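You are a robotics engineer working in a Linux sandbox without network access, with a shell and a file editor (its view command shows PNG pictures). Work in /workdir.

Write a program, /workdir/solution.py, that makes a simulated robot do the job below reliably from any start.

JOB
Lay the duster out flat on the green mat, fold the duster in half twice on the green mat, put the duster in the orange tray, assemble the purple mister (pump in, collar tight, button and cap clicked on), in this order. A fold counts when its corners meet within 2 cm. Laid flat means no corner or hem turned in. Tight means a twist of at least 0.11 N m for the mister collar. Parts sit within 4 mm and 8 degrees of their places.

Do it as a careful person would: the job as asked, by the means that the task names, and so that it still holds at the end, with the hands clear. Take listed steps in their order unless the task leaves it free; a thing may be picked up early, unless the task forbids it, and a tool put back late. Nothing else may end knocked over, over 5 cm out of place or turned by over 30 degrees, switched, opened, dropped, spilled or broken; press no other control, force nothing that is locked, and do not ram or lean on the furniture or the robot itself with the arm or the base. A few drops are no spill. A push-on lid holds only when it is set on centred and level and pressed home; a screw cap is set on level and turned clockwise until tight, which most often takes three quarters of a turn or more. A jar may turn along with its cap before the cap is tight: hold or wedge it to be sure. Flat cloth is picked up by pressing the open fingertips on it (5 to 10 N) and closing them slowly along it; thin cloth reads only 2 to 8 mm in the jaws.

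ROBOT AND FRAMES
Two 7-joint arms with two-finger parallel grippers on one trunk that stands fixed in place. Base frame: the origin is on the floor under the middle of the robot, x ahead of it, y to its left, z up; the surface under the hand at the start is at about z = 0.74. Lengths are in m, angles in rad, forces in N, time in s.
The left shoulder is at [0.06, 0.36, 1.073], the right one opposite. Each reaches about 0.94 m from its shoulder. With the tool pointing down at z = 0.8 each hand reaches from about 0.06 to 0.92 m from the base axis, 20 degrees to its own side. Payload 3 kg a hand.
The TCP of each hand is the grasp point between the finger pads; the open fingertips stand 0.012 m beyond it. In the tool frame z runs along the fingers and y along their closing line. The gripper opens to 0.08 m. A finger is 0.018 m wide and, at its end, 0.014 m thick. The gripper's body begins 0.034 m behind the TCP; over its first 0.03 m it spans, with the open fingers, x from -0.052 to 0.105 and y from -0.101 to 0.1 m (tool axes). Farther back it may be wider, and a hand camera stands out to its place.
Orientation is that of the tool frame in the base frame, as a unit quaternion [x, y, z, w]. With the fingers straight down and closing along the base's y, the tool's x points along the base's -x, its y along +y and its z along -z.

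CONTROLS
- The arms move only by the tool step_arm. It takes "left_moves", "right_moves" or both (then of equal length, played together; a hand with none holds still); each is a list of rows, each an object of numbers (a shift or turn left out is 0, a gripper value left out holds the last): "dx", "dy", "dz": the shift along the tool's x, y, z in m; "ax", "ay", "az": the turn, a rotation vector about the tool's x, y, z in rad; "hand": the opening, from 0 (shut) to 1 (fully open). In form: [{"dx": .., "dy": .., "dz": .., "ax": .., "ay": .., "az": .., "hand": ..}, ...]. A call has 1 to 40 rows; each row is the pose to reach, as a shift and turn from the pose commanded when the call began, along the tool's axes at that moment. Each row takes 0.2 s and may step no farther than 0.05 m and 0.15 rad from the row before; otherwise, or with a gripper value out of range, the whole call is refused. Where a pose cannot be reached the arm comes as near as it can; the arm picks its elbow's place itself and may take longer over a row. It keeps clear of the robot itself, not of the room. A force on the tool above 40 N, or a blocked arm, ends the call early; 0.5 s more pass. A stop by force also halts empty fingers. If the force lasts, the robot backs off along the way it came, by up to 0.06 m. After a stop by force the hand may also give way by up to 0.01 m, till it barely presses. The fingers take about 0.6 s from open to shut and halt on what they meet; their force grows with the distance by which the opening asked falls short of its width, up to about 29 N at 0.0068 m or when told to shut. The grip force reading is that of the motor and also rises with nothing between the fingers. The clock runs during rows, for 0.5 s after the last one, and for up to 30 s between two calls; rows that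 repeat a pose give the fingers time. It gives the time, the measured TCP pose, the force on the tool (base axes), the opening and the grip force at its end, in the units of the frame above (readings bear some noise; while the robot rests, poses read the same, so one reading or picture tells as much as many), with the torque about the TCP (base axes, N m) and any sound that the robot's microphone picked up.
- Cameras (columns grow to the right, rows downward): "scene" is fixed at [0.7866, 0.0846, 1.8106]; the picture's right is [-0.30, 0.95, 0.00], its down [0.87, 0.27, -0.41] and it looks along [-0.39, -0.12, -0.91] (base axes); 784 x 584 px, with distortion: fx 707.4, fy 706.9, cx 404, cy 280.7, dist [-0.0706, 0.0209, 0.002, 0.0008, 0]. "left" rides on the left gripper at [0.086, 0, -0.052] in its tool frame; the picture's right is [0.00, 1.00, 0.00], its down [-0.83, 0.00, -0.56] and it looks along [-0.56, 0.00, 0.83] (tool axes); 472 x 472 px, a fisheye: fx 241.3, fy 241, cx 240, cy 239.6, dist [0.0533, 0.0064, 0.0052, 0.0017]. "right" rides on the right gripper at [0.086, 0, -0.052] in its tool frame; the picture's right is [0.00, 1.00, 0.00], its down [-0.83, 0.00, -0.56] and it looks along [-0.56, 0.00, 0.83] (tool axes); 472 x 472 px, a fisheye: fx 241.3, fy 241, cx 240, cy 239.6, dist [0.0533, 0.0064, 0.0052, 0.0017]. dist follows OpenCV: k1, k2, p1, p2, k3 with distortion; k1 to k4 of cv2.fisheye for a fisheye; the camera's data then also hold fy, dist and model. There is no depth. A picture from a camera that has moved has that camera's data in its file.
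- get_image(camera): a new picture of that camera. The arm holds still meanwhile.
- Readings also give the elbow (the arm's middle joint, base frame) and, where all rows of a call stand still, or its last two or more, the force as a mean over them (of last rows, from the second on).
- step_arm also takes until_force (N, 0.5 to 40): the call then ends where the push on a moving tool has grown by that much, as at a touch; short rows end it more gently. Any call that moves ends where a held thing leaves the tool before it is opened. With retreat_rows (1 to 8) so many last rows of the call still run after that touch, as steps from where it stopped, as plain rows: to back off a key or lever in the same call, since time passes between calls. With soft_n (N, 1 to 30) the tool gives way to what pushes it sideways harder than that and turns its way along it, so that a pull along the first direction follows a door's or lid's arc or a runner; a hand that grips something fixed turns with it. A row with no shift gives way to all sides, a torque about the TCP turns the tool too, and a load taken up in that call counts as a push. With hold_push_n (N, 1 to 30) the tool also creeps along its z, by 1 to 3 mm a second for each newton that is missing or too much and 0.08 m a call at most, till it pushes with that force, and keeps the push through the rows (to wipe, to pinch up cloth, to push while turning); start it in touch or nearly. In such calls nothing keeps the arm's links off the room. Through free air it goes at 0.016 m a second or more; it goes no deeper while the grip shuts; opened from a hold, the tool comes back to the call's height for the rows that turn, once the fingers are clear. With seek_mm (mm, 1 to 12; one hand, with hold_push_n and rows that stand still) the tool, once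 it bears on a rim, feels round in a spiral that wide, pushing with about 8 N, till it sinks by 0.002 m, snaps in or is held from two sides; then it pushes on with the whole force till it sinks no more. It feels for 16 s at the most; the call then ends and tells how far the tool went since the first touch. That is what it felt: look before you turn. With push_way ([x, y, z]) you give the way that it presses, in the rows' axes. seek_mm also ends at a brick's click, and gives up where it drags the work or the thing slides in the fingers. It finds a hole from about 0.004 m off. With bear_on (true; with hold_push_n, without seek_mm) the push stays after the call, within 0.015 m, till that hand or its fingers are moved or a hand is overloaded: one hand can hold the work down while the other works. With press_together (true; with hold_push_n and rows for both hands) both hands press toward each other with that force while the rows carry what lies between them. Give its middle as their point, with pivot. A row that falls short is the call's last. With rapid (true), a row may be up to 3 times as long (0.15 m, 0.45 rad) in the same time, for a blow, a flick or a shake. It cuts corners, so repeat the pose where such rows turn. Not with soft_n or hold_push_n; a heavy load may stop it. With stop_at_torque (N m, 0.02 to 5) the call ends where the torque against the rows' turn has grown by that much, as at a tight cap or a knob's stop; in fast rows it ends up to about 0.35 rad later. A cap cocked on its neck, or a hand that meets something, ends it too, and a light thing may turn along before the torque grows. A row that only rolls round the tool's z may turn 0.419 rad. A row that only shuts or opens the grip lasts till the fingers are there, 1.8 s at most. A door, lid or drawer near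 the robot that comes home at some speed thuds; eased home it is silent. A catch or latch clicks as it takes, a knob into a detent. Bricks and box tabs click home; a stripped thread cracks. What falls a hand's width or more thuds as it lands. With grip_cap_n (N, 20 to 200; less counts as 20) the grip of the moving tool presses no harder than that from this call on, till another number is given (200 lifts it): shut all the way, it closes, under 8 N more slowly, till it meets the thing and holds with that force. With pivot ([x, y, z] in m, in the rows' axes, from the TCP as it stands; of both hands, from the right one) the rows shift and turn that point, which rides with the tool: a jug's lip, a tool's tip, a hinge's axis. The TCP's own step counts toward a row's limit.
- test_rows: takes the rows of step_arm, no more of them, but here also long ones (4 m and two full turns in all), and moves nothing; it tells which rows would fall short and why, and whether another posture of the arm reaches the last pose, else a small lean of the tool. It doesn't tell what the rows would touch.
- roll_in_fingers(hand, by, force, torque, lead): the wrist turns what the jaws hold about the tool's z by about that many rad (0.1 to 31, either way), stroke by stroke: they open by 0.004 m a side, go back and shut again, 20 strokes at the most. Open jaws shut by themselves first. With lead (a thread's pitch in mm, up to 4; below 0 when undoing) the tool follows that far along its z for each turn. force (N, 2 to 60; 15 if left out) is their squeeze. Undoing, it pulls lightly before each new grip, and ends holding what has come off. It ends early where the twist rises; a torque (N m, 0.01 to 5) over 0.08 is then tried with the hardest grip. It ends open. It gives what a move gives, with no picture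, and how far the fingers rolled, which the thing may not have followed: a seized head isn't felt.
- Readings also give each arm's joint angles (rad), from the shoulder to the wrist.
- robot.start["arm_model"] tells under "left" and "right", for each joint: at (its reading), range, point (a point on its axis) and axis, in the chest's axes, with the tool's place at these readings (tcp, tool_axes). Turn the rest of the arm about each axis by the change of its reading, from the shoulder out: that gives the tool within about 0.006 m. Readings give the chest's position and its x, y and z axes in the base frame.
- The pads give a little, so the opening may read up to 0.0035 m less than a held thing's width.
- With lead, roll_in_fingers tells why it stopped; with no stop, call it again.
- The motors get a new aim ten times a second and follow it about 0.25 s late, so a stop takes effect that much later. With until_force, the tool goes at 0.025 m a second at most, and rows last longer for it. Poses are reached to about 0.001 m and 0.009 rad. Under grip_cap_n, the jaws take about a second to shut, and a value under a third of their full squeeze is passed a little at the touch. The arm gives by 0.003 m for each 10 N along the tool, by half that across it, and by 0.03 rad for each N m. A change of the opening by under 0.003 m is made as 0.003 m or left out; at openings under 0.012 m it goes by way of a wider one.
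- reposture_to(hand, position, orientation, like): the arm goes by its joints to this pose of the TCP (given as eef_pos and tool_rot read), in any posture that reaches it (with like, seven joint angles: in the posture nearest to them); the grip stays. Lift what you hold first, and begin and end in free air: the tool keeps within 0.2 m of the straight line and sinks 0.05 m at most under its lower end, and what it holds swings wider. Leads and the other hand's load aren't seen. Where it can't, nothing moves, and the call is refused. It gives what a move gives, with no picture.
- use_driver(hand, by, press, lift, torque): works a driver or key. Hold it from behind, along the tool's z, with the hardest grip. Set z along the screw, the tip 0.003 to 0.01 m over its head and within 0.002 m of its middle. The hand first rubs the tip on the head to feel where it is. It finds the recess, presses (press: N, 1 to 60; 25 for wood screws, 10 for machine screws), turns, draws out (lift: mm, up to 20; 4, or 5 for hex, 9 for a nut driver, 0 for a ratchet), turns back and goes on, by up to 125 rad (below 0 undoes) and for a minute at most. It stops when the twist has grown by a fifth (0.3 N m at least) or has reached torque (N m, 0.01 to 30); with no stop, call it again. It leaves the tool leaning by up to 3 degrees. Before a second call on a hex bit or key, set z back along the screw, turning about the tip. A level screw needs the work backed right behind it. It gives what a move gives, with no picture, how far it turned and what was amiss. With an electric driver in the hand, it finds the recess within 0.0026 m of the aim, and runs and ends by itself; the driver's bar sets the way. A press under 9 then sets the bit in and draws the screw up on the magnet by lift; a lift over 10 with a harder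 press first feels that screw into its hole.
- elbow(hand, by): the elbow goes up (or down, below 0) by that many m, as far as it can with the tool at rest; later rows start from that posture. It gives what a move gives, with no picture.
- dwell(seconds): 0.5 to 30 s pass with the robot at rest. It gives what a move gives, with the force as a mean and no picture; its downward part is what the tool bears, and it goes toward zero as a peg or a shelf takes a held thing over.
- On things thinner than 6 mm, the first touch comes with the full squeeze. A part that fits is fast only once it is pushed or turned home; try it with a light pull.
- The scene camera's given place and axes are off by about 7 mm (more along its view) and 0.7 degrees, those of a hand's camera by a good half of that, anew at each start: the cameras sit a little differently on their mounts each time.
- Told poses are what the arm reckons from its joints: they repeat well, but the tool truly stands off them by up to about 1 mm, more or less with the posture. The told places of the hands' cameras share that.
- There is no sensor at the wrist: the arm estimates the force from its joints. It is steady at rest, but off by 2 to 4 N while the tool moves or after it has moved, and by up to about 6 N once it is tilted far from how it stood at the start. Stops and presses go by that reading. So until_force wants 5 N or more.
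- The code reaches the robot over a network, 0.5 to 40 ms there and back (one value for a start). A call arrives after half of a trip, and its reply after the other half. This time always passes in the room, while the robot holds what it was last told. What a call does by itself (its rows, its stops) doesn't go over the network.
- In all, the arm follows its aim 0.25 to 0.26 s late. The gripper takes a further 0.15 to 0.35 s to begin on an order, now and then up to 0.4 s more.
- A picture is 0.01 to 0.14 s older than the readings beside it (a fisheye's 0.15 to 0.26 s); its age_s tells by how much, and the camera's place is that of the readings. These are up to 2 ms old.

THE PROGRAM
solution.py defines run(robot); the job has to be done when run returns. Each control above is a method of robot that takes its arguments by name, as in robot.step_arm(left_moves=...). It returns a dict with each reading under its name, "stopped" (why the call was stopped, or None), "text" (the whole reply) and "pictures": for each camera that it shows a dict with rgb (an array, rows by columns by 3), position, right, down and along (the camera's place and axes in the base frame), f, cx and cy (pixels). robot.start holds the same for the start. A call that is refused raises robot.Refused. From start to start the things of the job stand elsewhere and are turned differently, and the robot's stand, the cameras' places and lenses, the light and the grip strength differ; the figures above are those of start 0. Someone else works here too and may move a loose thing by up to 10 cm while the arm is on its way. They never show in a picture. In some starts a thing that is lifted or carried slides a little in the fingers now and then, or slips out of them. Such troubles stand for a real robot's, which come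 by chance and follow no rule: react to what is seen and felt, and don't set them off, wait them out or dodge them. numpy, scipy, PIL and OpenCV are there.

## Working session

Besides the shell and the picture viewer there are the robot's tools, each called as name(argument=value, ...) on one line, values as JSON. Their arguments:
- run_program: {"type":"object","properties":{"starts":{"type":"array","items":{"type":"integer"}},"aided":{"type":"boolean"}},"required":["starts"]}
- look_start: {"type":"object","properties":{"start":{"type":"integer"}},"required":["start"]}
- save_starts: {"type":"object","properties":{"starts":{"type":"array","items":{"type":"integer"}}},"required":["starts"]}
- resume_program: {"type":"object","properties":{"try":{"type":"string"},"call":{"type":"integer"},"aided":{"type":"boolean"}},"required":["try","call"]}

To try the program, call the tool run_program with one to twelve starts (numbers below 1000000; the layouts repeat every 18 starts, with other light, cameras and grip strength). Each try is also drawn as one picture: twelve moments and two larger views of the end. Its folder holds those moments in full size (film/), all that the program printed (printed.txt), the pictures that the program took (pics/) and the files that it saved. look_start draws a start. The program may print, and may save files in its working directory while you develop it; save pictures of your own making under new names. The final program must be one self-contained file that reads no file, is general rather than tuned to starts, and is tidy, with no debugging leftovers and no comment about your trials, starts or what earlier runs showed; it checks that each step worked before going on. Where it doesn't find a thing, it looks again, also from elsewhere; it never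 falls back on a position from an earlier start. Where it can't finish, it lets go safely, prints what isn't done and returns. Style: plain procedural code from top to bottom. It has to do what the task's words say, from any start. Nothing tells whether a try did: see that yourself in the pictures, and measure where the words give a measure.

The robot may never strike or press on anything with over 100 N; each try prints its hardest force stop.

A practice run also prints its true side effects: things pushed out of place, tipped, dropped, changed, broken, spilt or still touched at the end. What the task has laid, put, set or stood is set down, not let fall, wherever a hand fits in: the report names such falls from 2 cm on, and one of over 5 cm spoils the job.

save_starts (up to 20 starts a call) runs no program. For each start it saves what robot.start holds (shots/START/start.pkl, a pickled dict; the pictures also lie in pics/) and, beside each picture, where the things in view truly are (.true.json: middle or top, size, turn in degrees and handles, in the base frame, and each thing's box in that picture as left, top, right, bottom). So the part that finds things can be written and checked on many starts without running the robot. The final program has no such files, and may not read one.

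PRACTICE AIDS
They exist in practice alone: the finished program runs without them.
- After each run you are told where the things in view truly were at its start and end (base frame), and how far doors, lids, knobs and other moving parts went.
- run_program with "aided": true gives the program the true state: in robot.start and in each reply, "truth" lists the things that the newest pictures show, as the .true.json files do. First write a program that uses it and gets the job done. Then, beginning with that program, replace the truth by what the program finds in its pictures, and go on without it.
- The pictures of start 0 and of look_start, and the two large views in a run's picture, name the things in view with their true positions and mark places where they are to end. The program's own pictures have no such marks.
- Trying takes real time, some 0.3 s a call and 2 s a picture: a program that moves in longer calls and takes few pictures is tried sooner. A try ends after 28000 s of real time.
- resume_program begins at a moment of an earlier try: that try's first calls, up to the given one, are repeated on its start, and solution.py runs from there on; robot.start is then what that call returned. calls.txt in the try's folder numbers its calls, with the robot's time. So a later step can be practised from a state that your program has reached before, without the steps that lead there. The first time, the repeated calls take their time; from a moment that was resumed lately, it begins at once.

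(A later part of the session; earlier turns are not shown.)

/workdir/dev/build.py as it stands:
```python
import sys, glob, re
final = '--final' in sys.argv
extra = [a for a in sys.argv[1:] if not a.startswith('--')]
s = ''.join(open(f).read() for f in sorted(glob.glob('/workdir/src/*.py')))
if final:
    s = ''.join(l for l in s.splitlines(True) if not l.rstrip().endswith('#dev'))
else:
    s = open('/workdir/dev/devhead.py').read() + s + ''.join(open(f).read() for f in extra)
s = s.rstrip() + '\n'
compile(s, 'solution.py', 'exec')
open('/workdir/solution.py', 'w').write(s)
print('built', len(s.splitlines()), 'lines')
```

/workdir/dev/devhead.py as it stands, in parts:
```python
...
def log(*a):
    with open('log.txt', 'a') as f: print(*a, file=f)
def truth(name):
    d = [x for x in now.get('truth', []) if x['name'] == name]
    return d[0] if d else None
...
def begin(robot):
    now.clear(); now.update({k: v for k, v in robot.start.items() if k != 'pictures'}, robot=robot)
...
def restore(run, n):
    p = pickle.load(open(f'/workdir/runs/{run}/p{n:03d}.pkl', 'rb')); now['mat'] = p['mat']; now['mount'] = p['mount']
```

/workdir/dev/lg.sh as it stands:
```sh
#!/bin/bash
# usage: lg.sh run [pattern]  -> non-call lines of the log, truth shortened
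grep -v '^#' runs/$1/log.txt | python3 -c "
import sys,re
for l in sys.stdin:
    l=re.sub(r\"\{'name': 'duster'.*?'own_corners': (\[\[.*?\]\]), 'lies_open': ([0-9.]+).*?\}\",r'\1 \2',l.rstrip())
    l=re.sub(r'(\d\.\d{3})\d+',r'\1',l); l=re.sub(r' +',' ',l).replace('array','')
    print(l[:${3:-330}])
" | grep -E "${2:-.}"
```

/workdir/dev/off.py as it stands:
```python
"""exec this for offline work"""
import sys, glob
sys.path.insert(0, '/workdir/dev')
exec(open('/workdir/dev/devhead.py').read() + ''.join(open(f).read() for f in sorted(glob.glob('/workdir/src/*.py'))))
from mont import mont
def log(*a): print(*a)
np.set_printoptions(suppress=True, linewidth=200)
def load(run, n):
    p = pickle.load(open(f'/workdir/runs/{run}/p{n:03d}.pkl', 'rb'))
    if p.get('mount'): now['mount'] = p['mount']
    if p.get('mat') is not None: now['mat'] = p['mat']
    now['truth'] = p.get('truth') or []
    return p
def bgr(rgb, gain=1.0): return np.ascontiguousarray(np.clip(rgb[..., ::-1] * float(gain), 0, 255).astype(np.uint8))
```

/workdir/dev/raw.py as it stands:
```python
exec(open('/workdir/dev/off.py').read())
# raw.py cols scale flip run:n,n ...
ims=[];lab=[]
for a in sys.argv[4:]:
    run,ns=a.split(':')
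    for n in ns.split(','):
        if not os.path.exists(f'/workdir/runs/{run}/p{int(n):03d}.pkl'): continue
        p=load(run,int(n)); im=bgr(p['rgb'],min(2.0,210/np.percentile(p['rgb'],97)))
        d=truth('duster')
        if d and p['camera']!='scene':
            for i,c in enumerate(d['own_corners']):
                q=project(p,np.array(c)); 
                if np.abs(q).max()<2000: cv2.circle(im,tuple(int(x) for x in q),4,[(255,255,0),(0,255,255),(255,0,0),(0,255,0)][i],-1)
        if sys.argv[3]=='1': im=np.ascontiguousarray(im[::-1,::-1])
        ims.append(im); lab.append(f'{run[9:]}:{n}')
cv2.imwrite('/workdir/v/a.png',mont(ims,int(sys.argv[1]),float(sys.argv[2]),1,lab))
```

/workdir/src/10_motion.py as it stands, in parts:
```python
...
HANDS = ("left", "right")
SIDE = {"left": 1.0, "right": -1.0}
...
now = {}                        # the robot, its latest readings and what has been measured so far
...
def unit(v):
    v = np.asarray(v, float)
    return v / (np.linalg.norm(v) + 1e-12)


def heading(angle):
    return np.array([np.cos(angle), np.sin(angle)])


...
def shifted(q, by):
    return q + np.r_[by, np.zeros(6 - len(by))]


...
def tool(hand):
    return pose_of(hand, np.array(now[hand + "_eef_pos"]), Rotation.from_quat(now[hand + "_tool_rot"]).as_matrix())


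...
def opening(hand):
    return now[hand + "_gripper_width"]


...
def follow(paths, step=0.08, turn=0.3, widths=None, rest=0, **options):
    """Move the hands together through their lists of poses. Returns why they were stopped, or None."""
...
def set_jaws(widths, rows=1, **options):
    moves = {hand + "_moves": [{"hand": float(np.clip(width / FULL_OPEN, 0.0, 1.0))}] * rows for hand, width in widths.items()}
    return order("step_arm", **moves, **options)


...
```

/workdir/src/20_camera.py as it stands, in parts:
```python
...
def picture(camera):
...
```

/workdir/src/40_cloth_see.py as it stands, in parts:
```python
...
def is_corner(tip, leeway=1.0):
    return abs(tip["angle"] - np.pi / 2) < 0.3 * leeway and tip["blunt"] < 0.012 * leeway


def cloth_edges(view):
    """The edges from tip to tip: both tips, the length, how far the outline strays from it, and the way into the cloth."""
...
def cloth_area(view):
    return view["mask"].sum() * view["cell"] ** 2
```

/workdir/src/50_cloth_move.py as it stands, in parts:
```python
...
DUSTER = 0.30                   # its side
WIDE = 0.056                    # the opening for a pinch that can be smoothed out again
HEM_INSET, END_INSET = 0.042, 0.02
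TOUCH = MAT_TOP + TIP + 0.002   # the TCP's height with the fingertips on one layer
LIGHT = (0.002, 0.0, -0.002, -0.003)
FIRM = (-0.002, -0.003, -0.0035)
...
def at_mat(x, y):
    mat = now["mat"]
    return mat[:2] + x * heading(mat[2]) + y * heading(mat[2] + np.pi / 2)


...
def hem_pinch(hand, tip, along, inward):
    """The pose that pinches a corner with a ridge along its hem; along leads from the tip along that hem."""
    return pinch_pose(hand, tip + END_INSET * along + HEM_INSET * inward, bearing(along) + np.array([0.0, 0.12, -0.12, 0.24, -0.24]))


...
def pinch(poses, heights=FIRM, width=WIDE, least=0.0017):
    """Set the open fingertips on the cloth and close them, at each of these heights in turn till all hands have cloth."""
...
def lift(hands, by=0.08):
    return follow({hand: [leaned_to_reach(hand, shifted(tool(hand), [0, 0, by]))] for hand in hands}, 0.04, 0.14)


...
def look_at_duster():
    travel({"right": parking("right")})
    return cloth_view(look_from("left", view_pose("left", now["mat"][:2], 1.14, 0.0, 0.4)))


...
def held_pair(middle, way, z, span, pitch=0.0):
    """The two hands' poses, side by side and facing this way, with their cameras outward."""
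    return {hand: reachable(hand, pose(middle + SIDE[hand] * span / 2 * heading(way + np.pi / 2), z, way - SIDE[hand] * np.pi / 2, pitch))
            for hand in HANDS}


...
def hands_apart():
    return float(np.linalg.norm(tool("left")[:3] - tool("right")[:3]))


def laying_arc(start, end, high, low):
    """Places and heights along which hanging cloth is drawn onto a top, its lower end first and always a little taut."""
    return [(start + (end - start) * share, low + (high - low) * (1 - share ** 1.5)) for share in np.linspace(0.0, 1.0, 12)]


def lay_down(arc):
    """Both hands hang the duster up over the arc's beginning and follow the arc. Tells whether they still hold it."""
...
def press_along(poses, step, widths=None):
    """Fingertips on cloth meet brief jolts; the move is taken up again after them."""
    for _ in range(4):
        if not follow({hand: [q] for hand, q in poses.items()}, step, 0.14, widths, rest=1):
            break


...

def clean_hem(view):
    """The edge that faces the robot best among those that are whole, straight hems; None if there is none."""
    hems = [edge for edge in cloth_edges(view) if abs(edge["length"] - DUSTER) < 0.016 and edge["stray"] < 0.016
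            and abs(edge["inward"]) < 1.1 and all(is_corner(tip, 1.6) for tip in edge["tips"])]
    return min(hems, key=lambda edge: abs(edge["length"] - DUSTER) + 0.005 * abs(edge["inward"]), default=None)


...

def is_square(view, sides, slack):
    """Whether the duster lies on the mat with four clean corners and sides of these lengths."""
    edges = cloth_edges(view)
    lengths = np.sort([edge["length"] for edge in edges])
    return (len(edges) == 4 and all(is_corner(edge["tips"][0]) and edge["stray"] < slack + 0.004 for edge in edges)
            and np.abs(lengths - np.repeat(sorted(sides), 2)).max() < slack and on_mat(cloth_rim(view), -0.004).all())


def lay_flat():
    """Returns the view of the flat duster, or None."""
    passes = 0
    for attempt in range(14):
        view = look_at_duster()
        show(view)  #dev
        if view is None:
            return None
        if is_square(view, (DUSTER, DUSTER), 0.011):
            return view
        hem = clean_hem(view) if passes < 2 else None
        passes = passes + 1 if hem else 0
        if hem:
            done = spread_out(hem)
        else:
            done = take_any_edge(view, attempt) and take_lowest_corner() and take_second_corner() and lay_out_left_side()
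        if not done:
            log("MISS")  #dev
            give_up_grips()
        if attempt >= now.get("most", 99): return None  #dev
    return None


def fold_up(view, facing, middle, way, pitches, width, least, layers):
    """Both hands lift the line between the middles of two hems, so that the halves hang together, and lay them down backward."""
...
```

View /workdir/v/a.png

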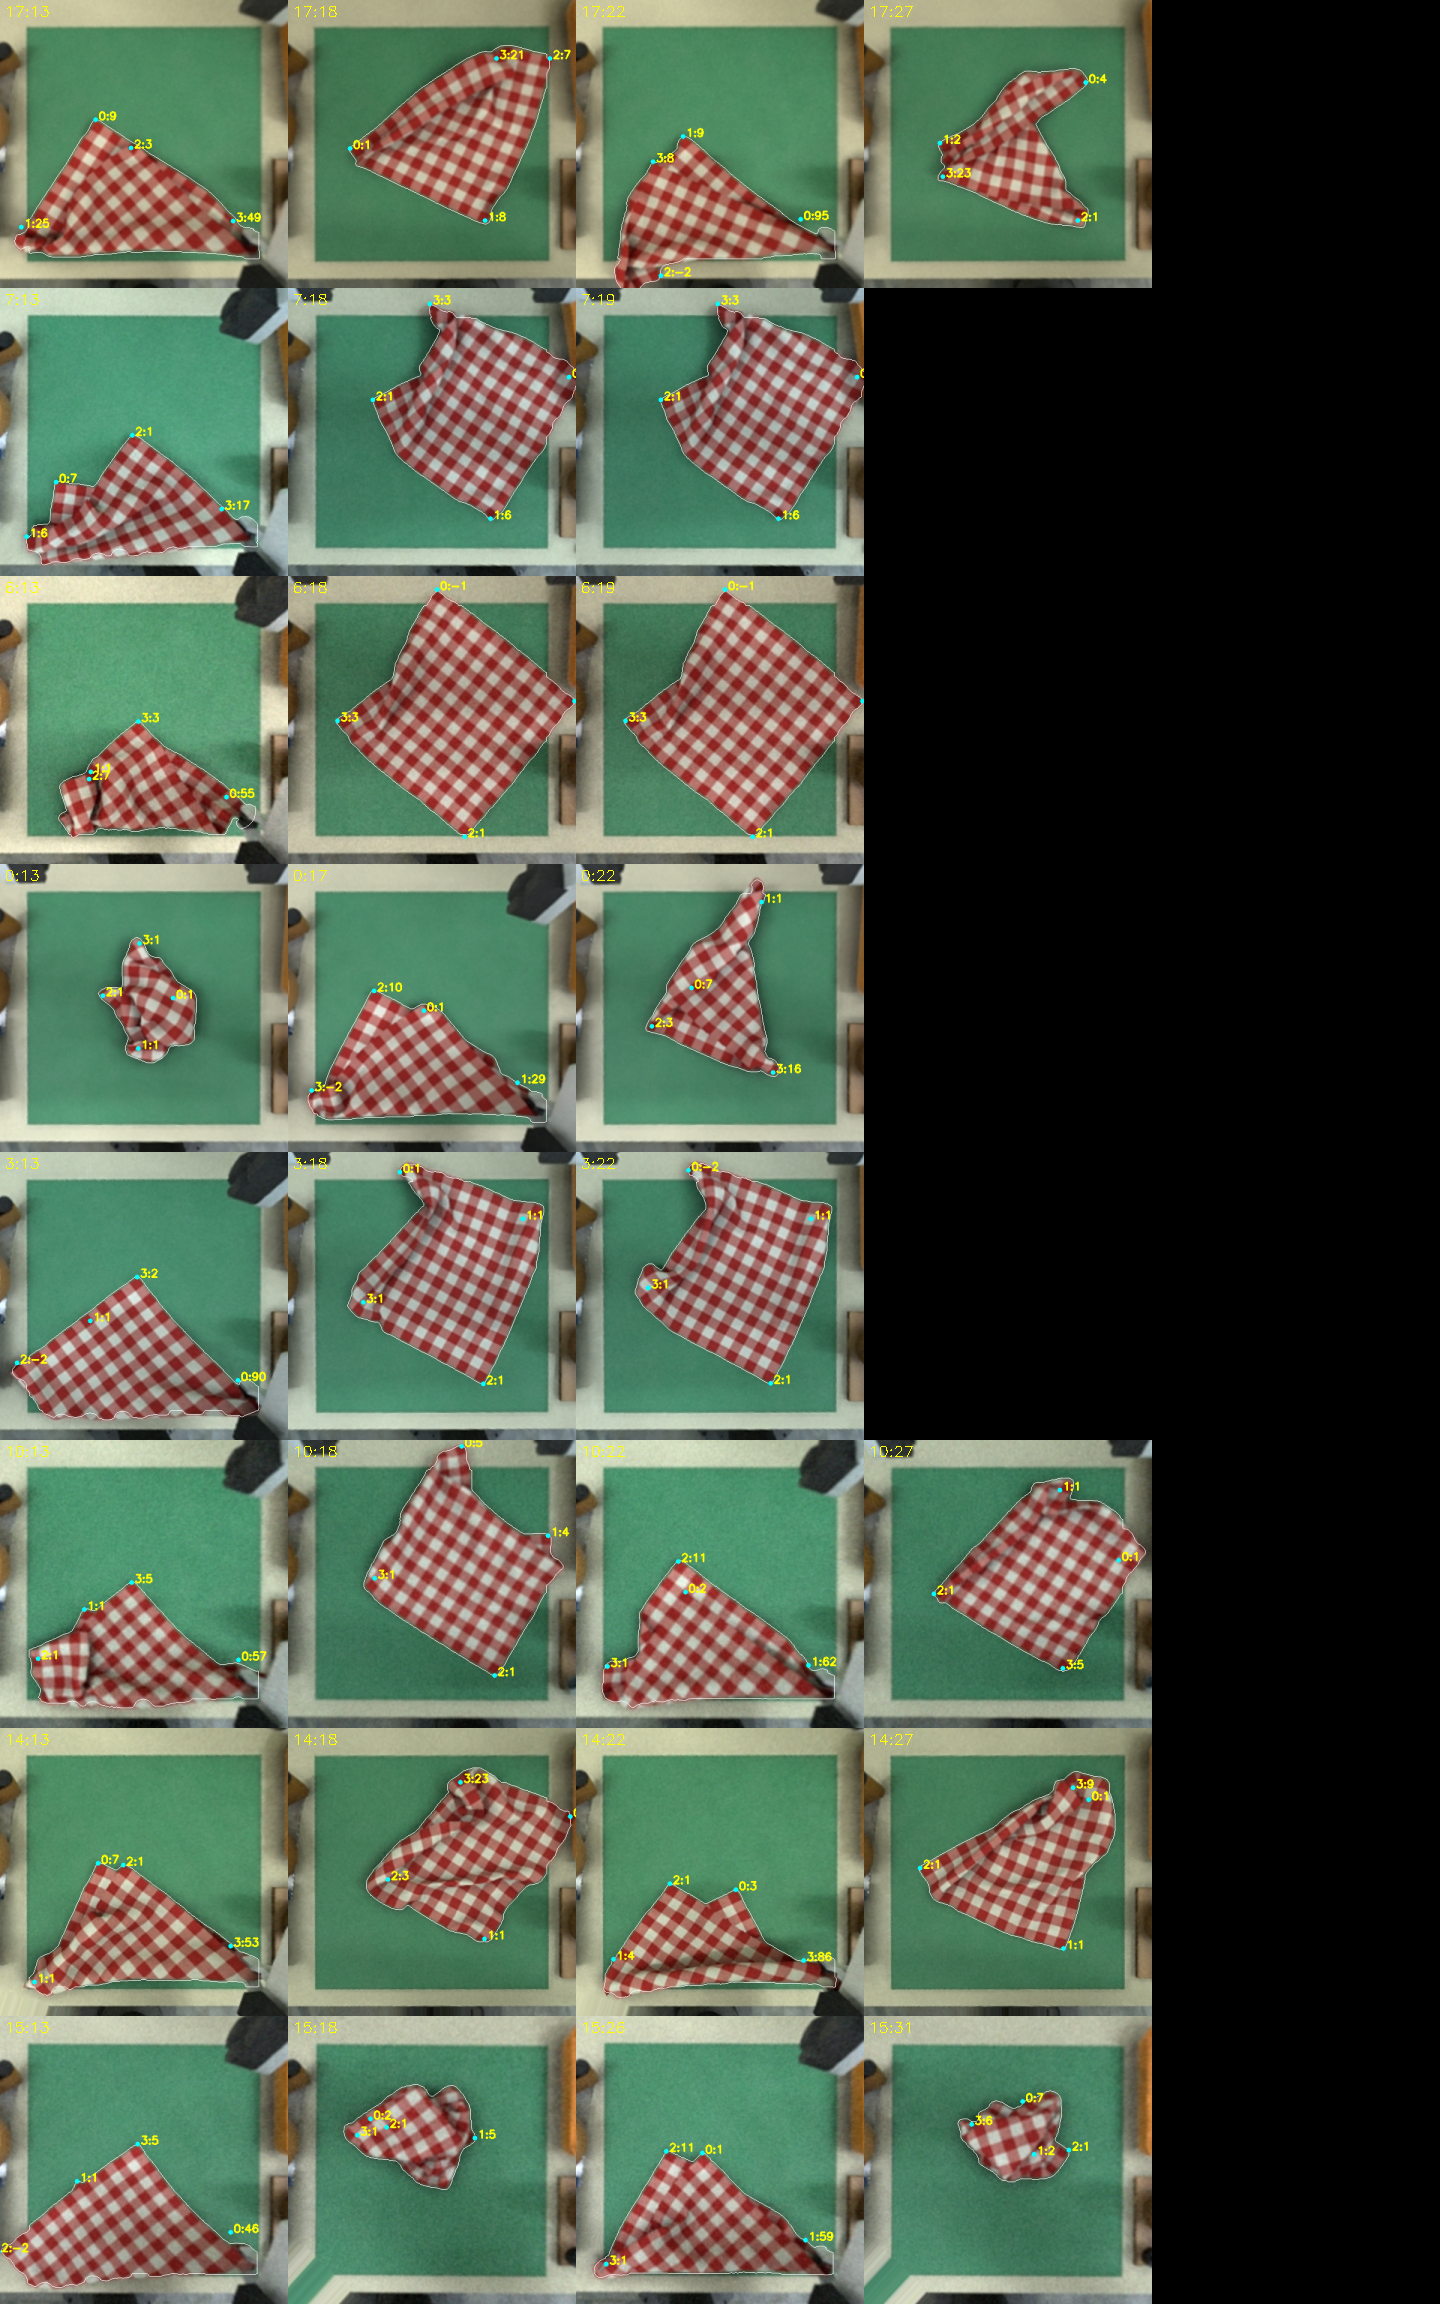

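```bash
cd /workdir && dev/lg.sh 018_start10 TEST 250; python3 - <<'EOF'
s=open('src/50_cloth_move.py').read()
a=s.index('def clean_hem'); b=s.index('def is_square')
s=s[:a]+'''def hem_grips(view):
    """The two hands' poses for the corners of the best whole, straight hem that they can take; None if there is none."""
    hems = [edge for edge in cloth_edges(view) if abs(edge["length"] - DUSTER) < 0.016 and edge["stray"] < 0.016
            and abs(edge["inward"]) < 1.1 and all(is_corner(tip, 1.6) for tip in edge["tips"])]
    for hem in sorted(hems, key=lambda edge: abs(edge["length"] - DUSTER) + 0.005 * abs(edge["inward"])):
        poses = {hand: hem_pinch(hand, tip["at"], heading(hem["inward"] - SIDE[hand] * np.pi / 2), heading(hem["inward"]))
                 for hand, tip in zip(HANDS, hem["tips"])}
        if all(q is not None for q in poses.values()):
            return poses
    return None


def spread_out(poses):
    """Both hands take a hem by its corners, hang the duster up and draw it onto the mat."""
    if not pinch(poses):
        return False
    span = hands_apart() - 0.002
    start = at_mat(min(0.2, 0.845 - now["mat"][0]), 0.02)
    arc = [held_pair(middle, 0.0, z, span, 0.1) for middle, z in laying_arc(start, at_mat(END_X, 0.02), HIGH, TOUCH + LOW)]
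    if lift(HANDS, 0.12) or not lay_down(arc):
        return False
    smooth_out(HANDS, -heading(0.0), 0.05)
    return True


'''+s[b:]
s=s.replace('''        hem = clean_hem(view) if passes < 2 else None
        passes = passes + 1 if hem else 0
        if hem:
            done = spread_out(hem)
''','''        poses = hem_grips(view) if passes < 2 else None
        passes = passes + 1 if poses else 0
        if poses:
            done = spread_out(poses)
''')
s=s.replace("HEM_INSET, END_INSET = 0.042, 0.02\n","HEM_INSET, END_INSET = 0.042, 0.02\nEND_X, HIGH, LOW = -0.09, 1.0, 0.016\n")
open('src/50_cloth_move.py','w').write(s)
EOF
cat > dev/show.py <<'EOF'
def show(v,tag='flat?'):
    if v is None: log('LOOK',now['npic'],tag,'call',now['calls'],'t',now['time'],0); return
    log('LOOK',now['npic'],tag,'call',now['calls'],'t',now['time'],round(cloth_area(v)/0.09,3),[(int(e['length']*1000),int(e['stray']*1000)) for e in cloth_edges(v)],truth('duster'))
EOF
cat > dev/e17.py <<'EOF'
def peek(tag): picture('left'); picture('right'); log(tag,now['npic']-1,[(opening(h),now[h+'_force'][2]) for h in HANDS],truth('duster'))
def smooth_out(hands, forward, drag):
    V=now['V']; peek('HOVER')
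    down = {hand: np.r_[tool(hand)[:2] - V['back'] * forward, TOUCH - 0.0015, tool(hand)[3:]] for hand in hands}
    press_along(down, 0.005); peek('DOWN')
    if V['first']: set_jaws(dict.fromkeys(hands,WIDE)); peek('OPEN')
    press_along({hand: shifted(q, V['drag'] * forward) for hand, q in down.items()}, 0.008, dict.fromkeys(hands, WIDE)); peek('DRAG')
    lift(hands)
def run(robot):
    global HEM_INSET,END_X,HIGH,LOW
    begin(robot); restore('021_start6',18); now['bottle']=at_mat(-0.085,-0.256)
    A=dict(inset=0.042,end=-0.09,high=1.0,low=0.016,back=0.016,first=0,drag=0.05)
    B=dict(inset=0.025,end=-0.11,high=1.017,low=0.008,back=0.008,first=1,drag=0.04)
    v=look_at_duster(); show(v)
    for V in (A,B,A,B):
        now['V']=V; HEM_INSET,END_X,HIGH,LOW=V['inset'],V['end'],V['high'],V['low']
        p=hem_grips(v)
        if p is None: log('MISS no hem'); return
        if not spread_out(p): log('MISS'); return
        v=look_at_duster(); show(v)
EOF
cat dev/show.py dev/e17.py > dev/x.py; python3 dev/build.py dev/x.py
```

```text
TEST faredge 1 0.06 z 0.757 3.9 4.8 dt 8.0 stop False w 0.002 0.002 top 0.79 moved [[1, -1, 0], [0, 1, -1], [21, -3, -1], [17, -19, 0]]
TEST lefthem 6 0.06 z 0.758 15.2 8.8 dt 5.8 stop False w 0.003 0.003 top 0.778 moved [[0, -1, 0], [0, 0, 0], [15, 5, 2], [-22, 20, 0]]
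TEST corner3 11 0.056 z 0.757 8.4 5.8 dt 5.7 stop False w 0.002 0.002 top 0.786 moved [[0, 0, 0], [0, 0, 0], [0, 0, 0], [-2, 2, 0]]
built 944 lines
```

resume_program(try="021_start6", call=88, aided=true)

```text
start 6: the program ran to its end; ended at 153 s after 30 calls; force stops 1, the hardest at 40 N; side effects: none; picture: runs/022_start6/film.png
truly, at the start (base frame, m): duster middle [0.496, 0.126, 0.764], its own corners [[0.473, 0.079, 0.744], [0.434, 0.136, 0.754], [0.575, 0.151, 0.744], [0.564, 0.084, 0.745]], 19% lying open; green mat top [0.475, 0.068, 0.743], turned 90.0 degrees; duster tray top [0.623, -0.262, 0.744], turned -93.0 degrees; mister pump middle [0.409, -0.335, 0.817], turned -90.0 degrees; mister collar middle [0.35, -0.326, 0.76], turned -174.0 degrees; spray button middle [0.4, -0.274, 0.756], turned 136.0 degrees; mister cap middle [0.334, -0.216, 0.762], turned 87.0 degrees; coriander pot middle [0.485, -0.425, 0.767], turned 90.0 degrees; cumin pot middle [0.565, -0.425, 0.767], turned 90.0 degrees; salt pot middle [0.405, -0.425, 0.767], turned 90.0 degrees; spice spoon middle [0.636, -0.43, 0.779], turned -90.0 degrees; chilli pot middle [0.485, -0.507, 0.767], turned 90.0 degrees; pepper pot middle [0.405, -0.507, 0.767], turned 90.0 degrees; spice spoon middle [0.636, -0.5, 0.779], turned -90.0 degrees; turmeric pot middle [0.325, -0.425, 0.767], turned 90.0 degrees; mister bottle middle [0.39, -0.188, 0.81], turned -90.0 degrees
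truly, at the end (base frame, m): duster middle [0.474, 0.088, 0.747], its own corners [[0.612, 0.244, 0.745], [0.616, -0.051, 0.753], [0.322, -0.053, 0.744], [0.365, 0.208, 0.744]], 86% lying open; green mat top [0.475, 0.068, 0.743], turned 90.0 degrees; duster tray top [0.623, -0.262, 0.744], turned -93.0 degrees; mister pump middle [0.409, -0.335, 0.817], turned -90.0 degrees; mister collar middle [0.35, -0.326, 0.76], turned -174.0 degrees; spray button middle [0.4, -0.274, 0.756], turned 136.0 degrees; mister cap middle [0.334, -0.216, 0.762], turned 85.0 degrees; salt pot middle [0.405, -0.425, 0.767], turned 90.0 degrees; mister bottle middle [0.39, -0.188, 0.81], turned -90.0 degrees; turmeric pot middle [0.325, -0.425, 0.767], turned 90.0 degrees; coriander pot middle [0.485, -0.425, 0.767], turned 90.0 degrees; mister board middle [0.375, -0.25, 0.786], turned -90.0 degrees; pepper pot middle [0.405, -0.507, 0.767], turned 90.0 degrees; cardamom pot middle [0.325, -0.507, 0.767], turned 90.0 degrees; chilli pot middle [0.485, -0.507, 0.767], turned 90.0 degrees; cumin pot middle [0.565, -0.425, 0.767], turned 90.0 degrees
truly, parts that move: brown carton back wall turns from 90 (shut) to 0 (open) degrees: 178 at the start, 178 to 178 on the way, 178 at the end; brown carton back bottom flap turns from 90 (shut) to 0 (open) degrees: 0 at the start, 0 to 0 on the way, 0 at the end; brown carton right wall turns from 90 (shut) to 0 (open) degrees: 2 at the start, 2 to 2 on the way, 2 at the end; brown carton right bottom flap turns from 90 (shut) to 0 (open) degrees: -0 at the start, -0 to -0 on the way, -0 at the end; brown carton back top flap turns from 90 (shut) to 0 (open) degrees: 0 at the start, 0 to 0 on the way, 0 at the end; brown carton right top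 flap turns from 90 (shut) to 0 (open) degrees: -0 at the start, -0 to -0 on the way, -0 at the end
```

```bash
cd /workdir && dev/lg.sh 022_start6 'LOOK|PINCH|MISS|HOVER|DOWN|OPEN|DRAG' 230; TIPS=1 python3 dev/tops.py 5 0.7 022_start6:$(grep -o '^LOOK [0-9]*' runs/022_start6/log.txt | cut -d' ' -f2 | paste -sd,)
```

```text
LOOK 1 flat? call 5 t 119.7 0.939 [(292, 5), (295, 10), (274, 30), (290, 10)] [[0.692, 0.059, 0.742], [0.506, -0.17, 0.746], [0.28, 0.013, 0.744], [0.473, 0.225, 0.746]] 0.93
PINCH -0.002 [('left', 0.758, 0.002, 1.6), ('right', 0.757, 0.002, 0.2)]
HOVER 2 [(0.002, 0.7), (0.002, 0.5)] [[0.617, 0.249, 0.745], [0.631, -0.046, 0.751], [0.382, -0.054, 0.744], [0.393, 0.221, 0.744]] 0.79
DOWN 4 [(0.002, 24.3), (0.002, 11.4)] [[0.617, 0.249, 0.745], [0.631, -0.046, 0.751], [0.38, -0.051, 0.744], [0.395, 0.216, 0.743]] 0.79
DRAG 6 [(0.056, 8.7), (0.055, 16.8)] [[0.613, 0.244, 0.745], [0.617, -0.05, 0.753], [0.322, -0.053, 0.744], [0.367, 0.209, 0.744]] 0.86
LOOK 8 flat? call 30 t 153.3 0.893 [(313, 5), (303, 5), (266, 3), (282, 31)] [[0.612, 0.244, 0.745], [0.616, -0.051, 0.753], [0.322, -0.053, 0.744], [0.365, 0.208, 0.744]] 0.86
MISS no hem
```

View /workdir/v/a.png

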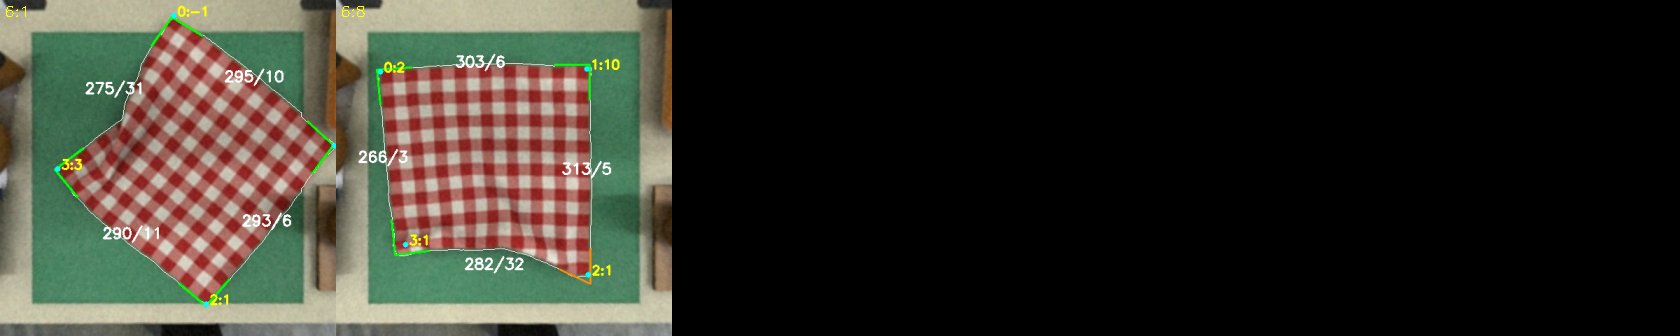

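```bash
cd /workdir && cat dev/own.py; python3 dev/raw.py 3 1.0 0 022_start6:2,4,6,3,5,7; grep '^#' runs/022_start6/log.txt | sed -n '8,26p' | grep -v image | sed 's/J\[[^]]*\]//g' | cut -c1-230
```

```text
exec(open('/workdir/dev/off.py').read())
# own.py cols run n,n : the region round the fingers in the hand's own pictures
ims=[];lab=[]
for n in sys.argv[3].split(','):
    p=load(sys.argv[2],int(n)); im=bgr(p['rgb'],min(2.0,220/np.percentile(p['rgb'],97)))[190:390,120:360]
    ims.append(cv2.resize(im,None,fx=1.3,fy=1.3,interpolation=cv2.INTER_CUBIC)); lab.append(n)
cv2.imwrite('/workdir/v/a.png',mont(ims,int(sys.argv[1]),1.0,1,lab))
#8 t=127.1 (1s)  n4  L [0.4896, 0.1852, 0.7973] [-2.3, 0.08, -0.06] F[-1.0, 0.5, 1.3] w0.0557  R [0.321, -0.0006, 0.7963] [0.84, -0.07, 0.07] F[-0.6, 0.1, 0.5] w0.0559  
#9 t=127.9 (1s)  n1  L [0.4897, 0.1851, 0.7692] [-2.3, 0.08, -0.07] F[-0.1, 0.9, 0.5] w0.0557  R [0.3231, -0.0004, 0.7696] [0.84, -0.07, 0.07] F[-0.3, 0.2, -0.5] w0.0559  
#10 t=129.4 (3s)  n3  L [0.4893, 0.1868, 0.7582] [-2.3, 0.08, -0.07] F[-0.4, 1.0, 1.6] w0.0557  R [0.3216, 0.0004, 0.759] [0.84, -0.07, 0.07] F[0.8, 0.7, -0.5] w0.0559  | stops so far: 1, the hardest at 40 N stopped in row 3 (righ
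#11 t=131.8 (6s)  n1  L [0.4893, 0.1864, 0.7581] [-2.3, 0.07, -0.07] F[0.8, 0.2, 1.6] w0.0022  R [0.3222, 0.0001, 0.7579] [0.84, -0.07, 0.07] F[0.7, -0.1, 0.2] w0.0024  | stops so far: 1, the hardest at 40 N
#12 t=132.9 (5s)  n3  L [0.4893, 0.1871, 0.8771] [-2.3, 0.07, -0.06] F[0.8, 1.4, -0.5] w0.0022  R [0.3218, 0.0001, 0.877] [0.84, -0.07, 0.07] F[0.3, 0.5, 0.0] w0.0024  | stops so far: 1, the hardest at 40 N
#13 t=136.9 (12s)  n17  L [0.675, 0.2119, 1.0013] [-1.57, 0.1, -0.0] F[0.6, 1.4, 1.1] w0.0024  R [0.6748, -0.0363, 1.0012] [1.56, -0.11, -0.0] F[0.7, -0.5, -0.5] w0.0024  | stops so far: 1, the hardest at 40 N
#14 t=139.6 (10s)  n11  L [0.384, 0.2128, 0.7732] [-1.57, 0.1, -0.0] F[0.7, 0.7, 0.7] w0.0024  R [0.3852, -0.0364, 0.7725] [1.57, -0.09, -0.0] F[0.1, 0.2, 0.5] w0.0024  | stops so far: 1, the hardest at 40 N
#17 t=141.4 (5s)  n6  L [0.4012, 0.2118, 0.7584] [-1.57, 0.1, -0.0] F[-5.0, 3.2, 24.3] w0.0024  R [0.4021, -0.0323, 0.7627] [1.58, -0.08, -0.01] F[-1.3, 4.8, 11.4] w0.0026  | stops so far: 1, the hardest at 40 N
#20 t=143.7 (7s)  n8  L [0.3537, 0.2126, 0.7569] [-1.57, 0.1, -0.01] F[6.2, -0.2, 8.7] w0.0569  R [0.3566, -0.0385, 0.7576] [1.56, -0.09, -0.0] F[11.4, 0.2, 16.8] w0.0552  | stops so far: 1, the hardest at 40 N
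#23 t=144.9 (3s)  n2  L [0.3504, 0.2134, 0.8326] [-1.57, 0.1, -0.0] F[1.1, 1.2, 0.0] w0.0559  R [0.3506, -0.0392, 0.8288] [1.57, -0.11, 0.0] F[-0.8, 0.8, -0.4] w0.0559  | stops so far: 1, the hardest at 40 N
#24 t=145.9 (1s)  n2  R [0.3502, -0.0395, 0.9804] [1.57, -0.1, 0.0] F[0.4, 0.6, -1.7] w0.0559  | stops so far: 1, the hardest at 40 N
#25 t=148.1 (2s) reposture_to n0 {'hand': 'right', 'position': [0.4, -0.3521877023878631, 1.08], 'like': [0.02846843794337864, -0.6702851616240483, -0.006086646241973984, 2.6704005400231563, -0.003965461091200088, 1.14124456295022
#26 t=148.8 (2s)  n1  R [0.4008, -0.3523, 1.0808] [0.0, 0.0, -0.0] F[0.1, 0.5, -0.3] w0.0559  | stops so far: 1, the hardest at 40 N
```

View /workdir/v/a.png

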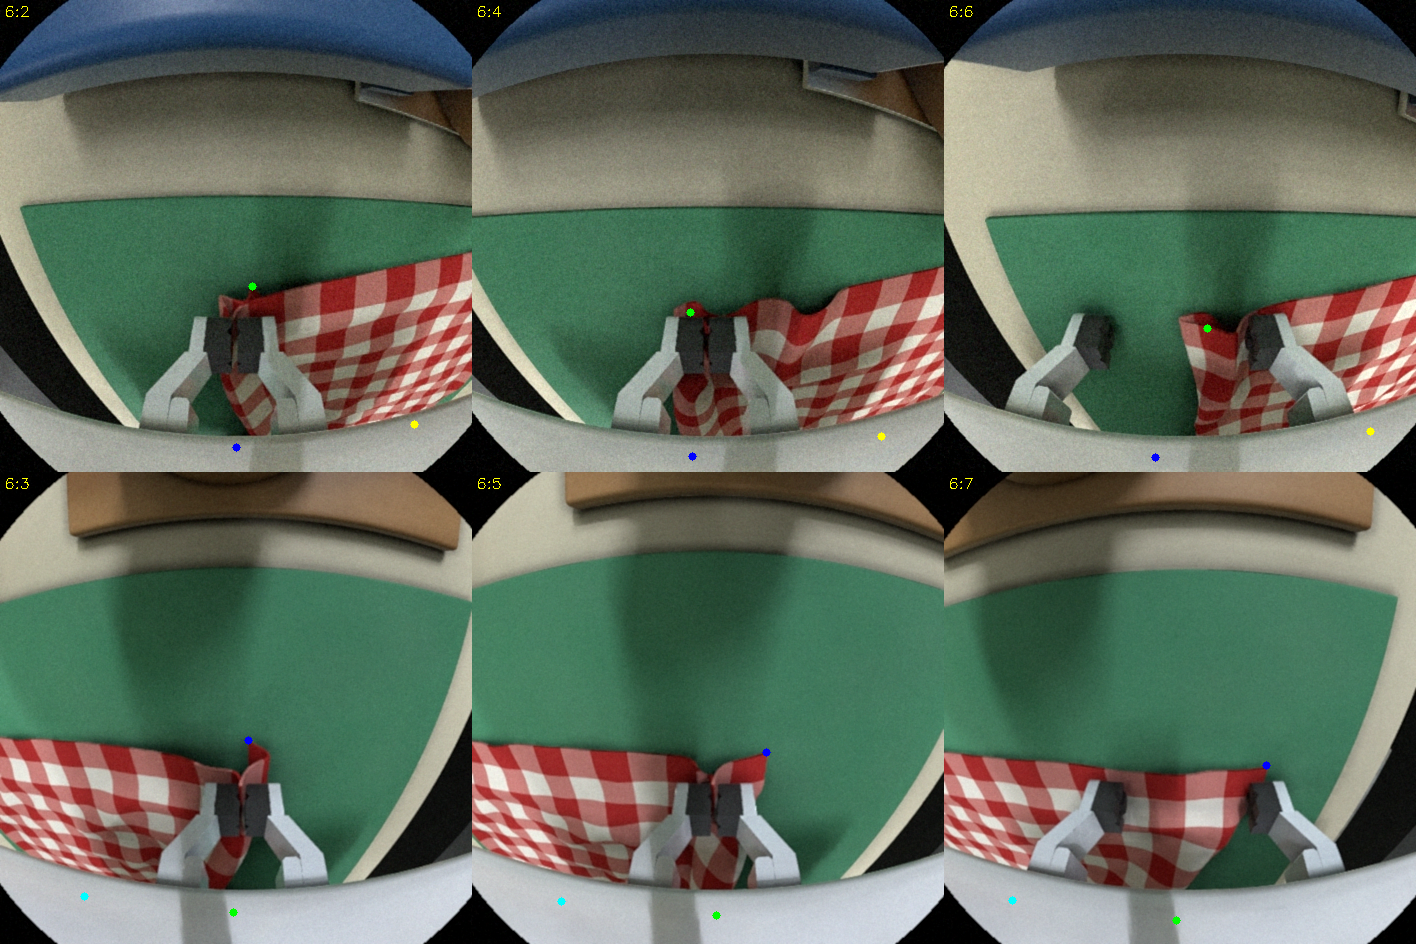

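```bash
cd /workdir && cat > dev/e17.py <<'EOF'
def peek(tag): picture('left'); picture('right'); log(tag,now['npic']-1,[(opening(h),now[h+'_force'][2]) for h in HANDS],truth('duster'))
def smooth_out(hands, forward, drag):
    V=now['V']; peek('HOVER')
    top={h:tool(h) for h in hands}
    at=lambda h,f,z: np.r_[top[h][:2]+f*forward,TOUCH+z,top[h][3:]]
    follow({h:[at(h,-0.003,0.028),at(h,-0.02,0.018),at(h,-0.04,0.008)] for h in hands},0.012,0.14)
    peek('DOWN')
    if V['tug']:
        set_jaws(dict.fromkeys(hands,0.025))
        follow({h:[at(h,-0.04,0.035)] for h in hands},0.03,0.14); peek('OPEN')
        follow({h:[at(h,-0.015,0.035)] for h in hands},0.03,0.14,dict.fromkeys(hands,0.0),rest=2)
        follow({h:[at(h,-0.015,0.01)] for h in hands},0.03,0.14)
        press_along({h:at(h,-0.015,-0.001) for h in hands},0.005); peek('PRESS')
        press_along({h:at(h,0.06,-0.001) for h in hands},0.01)
    else:
        press_along({h:at(h,-0.04,0.0) for h in hands},0.004); peek('PRESS')
        press_along({h:at(h,0.035,-0.001) for h in hands},0.008,dict.fromkeys(hands,0.05))
    peek('DRAG')
    lift(hands)
def run(robot):
    global HEM_INSET,END_X,HIGH,LOW
    begin(robot); restore('021_start6',18); now['bottle']=at_mat(-0.085,-0.256)
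    A=dict(inset=0.042,end=-0.09,high=1.0,low=0.042,tug=1)
    B=dict(A,tug=0)
    v=look_at_duster(); show(v)
    for V in (A,B,A,B):
        now['V']=V; HEM_INSET,END_X,HIGH,LOW=V['inset'],V['end'],V['high'],V['low']
        p=hem_grips(v)
        if p is None: log('MISS no hem'); return
        if not spread_out(p): log('MISS'); return
        v=look_at_duster(); show(v)
EOF
cat dev/show.py dev/e17.py > dev/x.py; python3 dev/build.py dev/x.py; cat > dev/looks.sh <<'EOF'
#!/bin/bash
# looks.sh run cols scale
TIPS=1 python3 dev/tops.py $2 $3 $1:$(grep -o '^LOOK [0-9]*' runs/$1/log.txt | cut -d' ' -f2 | paste -sd,)
EOF
chmod +x dev/looks.sh
```

```text
built 955 lines
```

resume_program(try="021_start6", call=88, aided=true)

```text
start 6: the program ran to its end; ended at 161 s after 40 calls; force stops 1, the hardest at 40 N; side effects: none; picture: runs/023_start6/film.png
truly, at the start (base frame, m): duster middle [0.496, 0.126, 0.764], its own corners [[0.473, 0.079, 0.744], [0.434, 0.136, 0.754], [0.575, 0.151, 0.744], [0.564, 0.084, 0.745]], 19% lying open; green mat top [0.475, 0.068, 0.743], turned 90.0 degrees; duster tray top [0.623, -0.262, 0.744], turned -93.0 degrees; mister pump middle [0.409, -0.335, 0.817], turned -90.0 degrees; mister collar middle [0.35, -0.326, 0.76], turned -174.0 degrees; spray button middle [0.4, -0.274, 0.756], turned 136.0 degrees; mister cap middle [0.334, -0.216, 0.762], turned 87.0 degrees; coriander pot middle [0.485, -0.425, 0.767], turned 90.0 degrees; cumin pot middle [0.565, -0.425, 0.767], turned 90.0 degrees; salt pot middle [0.405, -0.425, 0.767], turned 90.0 degrees; spice spoon middle [0.636, -0.43, 0.779], turned -90.0 degrees; chilli pot middle [0.485, -0.507, 0.767], turned 90.0 degrees; pepper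 pot middle [0.405, -0.507, 0.767], turned 90.0 degrees; spice spoon middle [0.636, -0.5, 0.779], turned -90.0 degrees; turmeric pot middle [0.325, -0.425, 0.767], turned 90.0 degrees; mister bottle middle [0.39, -0.188, 0.81], turned -90.0 degrees
truly, at the end (base frame, m): duster middle [0.473, 0.09, 0.747], its own corners [[0.611, 0.248, 0.744], [0.622, -0.047, 0.753], [0.329, -0.058, 0.744], [0.32, 0.218, 0.748]], 93% lying open; green mat top [0.475, 0.068, 0.743], turned 90.0 degrees; duster tray top [0.623, -0.262, 0.744], turned -93.0 degrees; mister pump middle [0.409, -0.335, 0.817], turned -90.0 degrees; mister collar middle [0.35, -0.326, 0.76], turned -174.0 degrees; spray button middle [0.4, -0.274, 0.756], turned 136.0 degrees; mister cap middle [0.334, -0.216, 0.762], turned 85.0 degrees; salt pot middle [0.405, -0.425, 0.767], turned 90.0 degrees; mister bottle middle [0.39, -0.188, 0.81], turned -90.0 degrees; turmeric pot middle [0.325, -0.425, 0.767], turned 90.0 degrees; coriander pot middle [0.485, -0.425, 0.767], turned 90.0 degrees; mister board middle [0.375, -0.25, 0.786], turned -90.0 degrees; pepper pot middle [0.405, -0.507, 0.767], turned 90.0 degrees; cardamom pot middle [0.325, -0.507, 0.767], turned 90.0 degrees; chilli pot middle [0.485, -0.507, 0.767], turned 90.0 degrees; cumin pot middle [0.565, -0.425, 0.767], turned 90.0 degrees
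truly, parts that move: brown carton right top flap turns from 90 (shut) to 0 (open) degrees: -0 at the start, -0 to -0 on the way, -0 at the end; brown carton right wall turns from 90 (shut) to 0 (open) degrees: 2 at the start, 2 to 2 on the way, 2 at the end; brown carton back top flap turns from 90 (shut) to 0 (open) degrees: 0 at the start, 0 to 0 on the way, 0 at the end; brown carton back wall turns from 90 (shut) to 0 (open) degrees: 178 at the start, 178 to 178 on the way, 178 at the end; brown carton right bottom flap turns from 90 (shut) to 0 (open) degrees: -0 at the start, -0 to -0 on the way, -0 at the end; brown carton back bottom flap turns from 90 (shut) to 0 (open) degrees: 0 at the start, 0 to 0 on the way, 0 at the end
```

```bash
cd /workdir && dev/lg.sh 023_start6 'LOOK|PINCH|MISS|HOVER|DOWN|OPEN|DRAG|PRESS' 200; dev/looks.sh 023_start6 5 0.65
```

```text
LOOK 1 flat? call 5 t 119.7 0.939 [(292, 5), (294, 10), (274, 30), (290, 10)] [[0.692, 0.059, 0.742], [0.506, -0.17, 0.746], [0.28, 0.013, 0.744], [0.473, 0.225, 0.746]] 0.93
PINCH -0.002 [('left', 0.758, 0.002, 3.9), ('right', 0.757, 0.002, 0.8)]
HOVER 2 [(0.002, 0.2), (0.002, 1.0)] [[0.613, 0.248, 0.744], [0.625, -0.047, 0.752], [0.381, -0.056, 0.76], [0.378, 0.209, 0.752]] 0.82
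DOWN 4 [(0.002, 0.3), (0.002, 0.8)] [[0.614, 0.248, 0.744], [0.625, -0.047, 0.752], [0.403, -0.057, 0.748], [0.391, 0.207, 0.746]] 0.76
OPEN 6 [(0.025, -0.7), (0.025, -0.2)] [[0.614, 0.248, 0.744], [0.625, -0.047, 0.752], [0.399, -0.058, 0.744], [0.392, 0.216, 0.744]] 0.77
PRESS 8 [(0.0, 4.2), (0.0, 5.6)] [[0.614, 0.248, 0.744], [0.625, -0.047, 0.752], [0.398, -0.058, 0.746], [0.392, 0.22, 0.745]] 0.77
DRAG 10 [(0.0, 6.1), (0.0, 8.5)] [[0.611, 0.248, 0.744], [0.622, -0.047, 0.753], [0.328, -0.058, 0.744], [0.321, 0.219, 0.744]] 0.93
LOOK 12 flat? call 40 t 161.2 0.956 [(308, 1), (304, 5), (306, 5), (276, 34)] [[0.611, 0.248, 0.744], [0.622, -0.047, 0.753], [0.329, -0.058, 0.744], [0.32, 0.218, 0.748]] 0.93
MISS no hem
```

View /workdir/v/a.png

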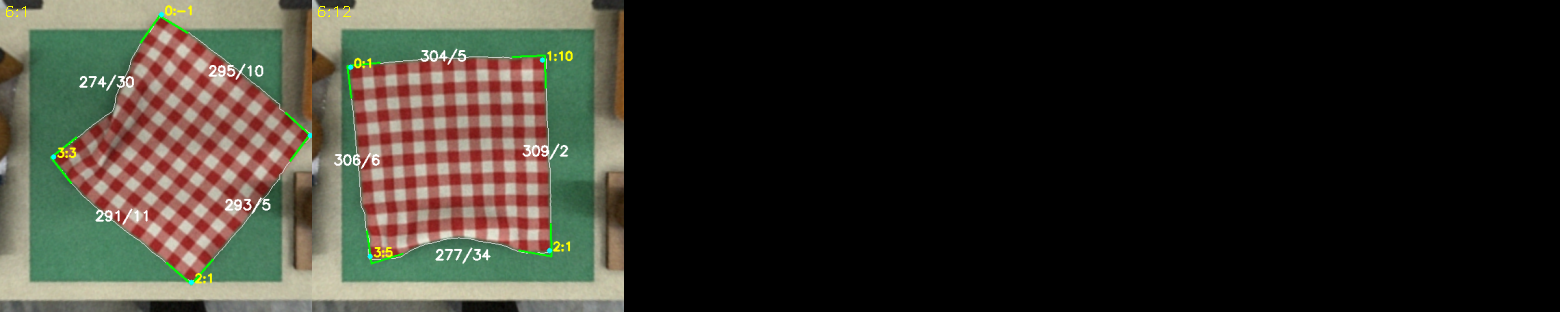

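```bash
cd /workdir && cat > dev/e17.py <<'EOF'
def peek(tag): log(tag,[(opening(h),now[h+'_force']) for h in HANDS],truth('duster'))
def smooth_out(hands, forward, drag):
    V=now['V']; out=unit(tool('left')-tool('right'))[:2]
    top={h:tool(h) for h in hands}
    at=lambda h,f,z,o=0.0: np.r_[top[h][:2]+f*forward+SIDE[h]*o*out,TOUCH+z,top[h][3:]]
    follow({h:[at(h,-0.003,0.028),at(h,-0.02,0.018),at(h,-0.04,0.008)] for h in hands},0.012,0.14)
    set_jaws(dict.fromkeys(hands,0.025))
    follow({h:[at(h,-0.04,0.035)] for h in hands},0.03,0.14)
    follow({h:[at(h,-0.02,0.035)] for h in hands},0.03,0.14,dict.fromkeys(hands,0.0),rest=2)
    follow({h:[at(h,-0.02,0.01)] for h in hands},0.03,0.14)
    press_along({h:at(h,-0.02,-0.001) for h in hands},0.005); picture('left'); picture('right'); peek('PRESS')
    press_along({h:at(h,0.02,-0.001,V['o1']) for h in hands},0.01); picture('left'); picture('right');peek('DRAG')
    press_along({h:at(h,0.06,-0.001,V['o2']) for h in hands},0.01); picture('left'); picture('right');peek('DRAG')
    lift(hands)
def run(robot):
    global HEM_INSET,END_X,HIGH,LOW
    begin(robot); restore('021_start6',18); now['bottle']=at_mat(-0.085,-0.256)
    A=dict(inset=0.042,end=-0.09,high=1.0,low=0.045,o1=0.012,o2=0.018)
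    B=dict(A,o1=0.006,o2=0.012)
    v=look_at_duster(); show(v)
    for V in (A,B,A):
        now['V']=V; HEM_INSET,END_X,HIGH,LOW=V['inset'],V['end'],V['high'],V['low']
        p=hem_grips(v)
        if p is None: log('MISS no hem'); return
        if not spread_out(p): log('MISS'); return
        v=look_at_duster(); show(v)
    if not fold_up(v,0.0,at_mat(-0.025,-0.005),np.pi/4,(0.12,0.25,0.0),0.045,0.0017,2):
        log('MISS fold1'); return
    v=look_at_duster(); show(v,'fold1')
    if not fold_up(v,-np.pi/4,at_mat(0.0,0.0),-np.pi/4,(-0.3,-0.2),0.05,0.003,4):
        log('MISS fold2'); return
    show(look_at_duster(),'fold2')
EOF
cat dev/show.py dev/e17.py > dev/x.py; python3 dev/build.py dev/x.py
```

```text
built 956 lines
```

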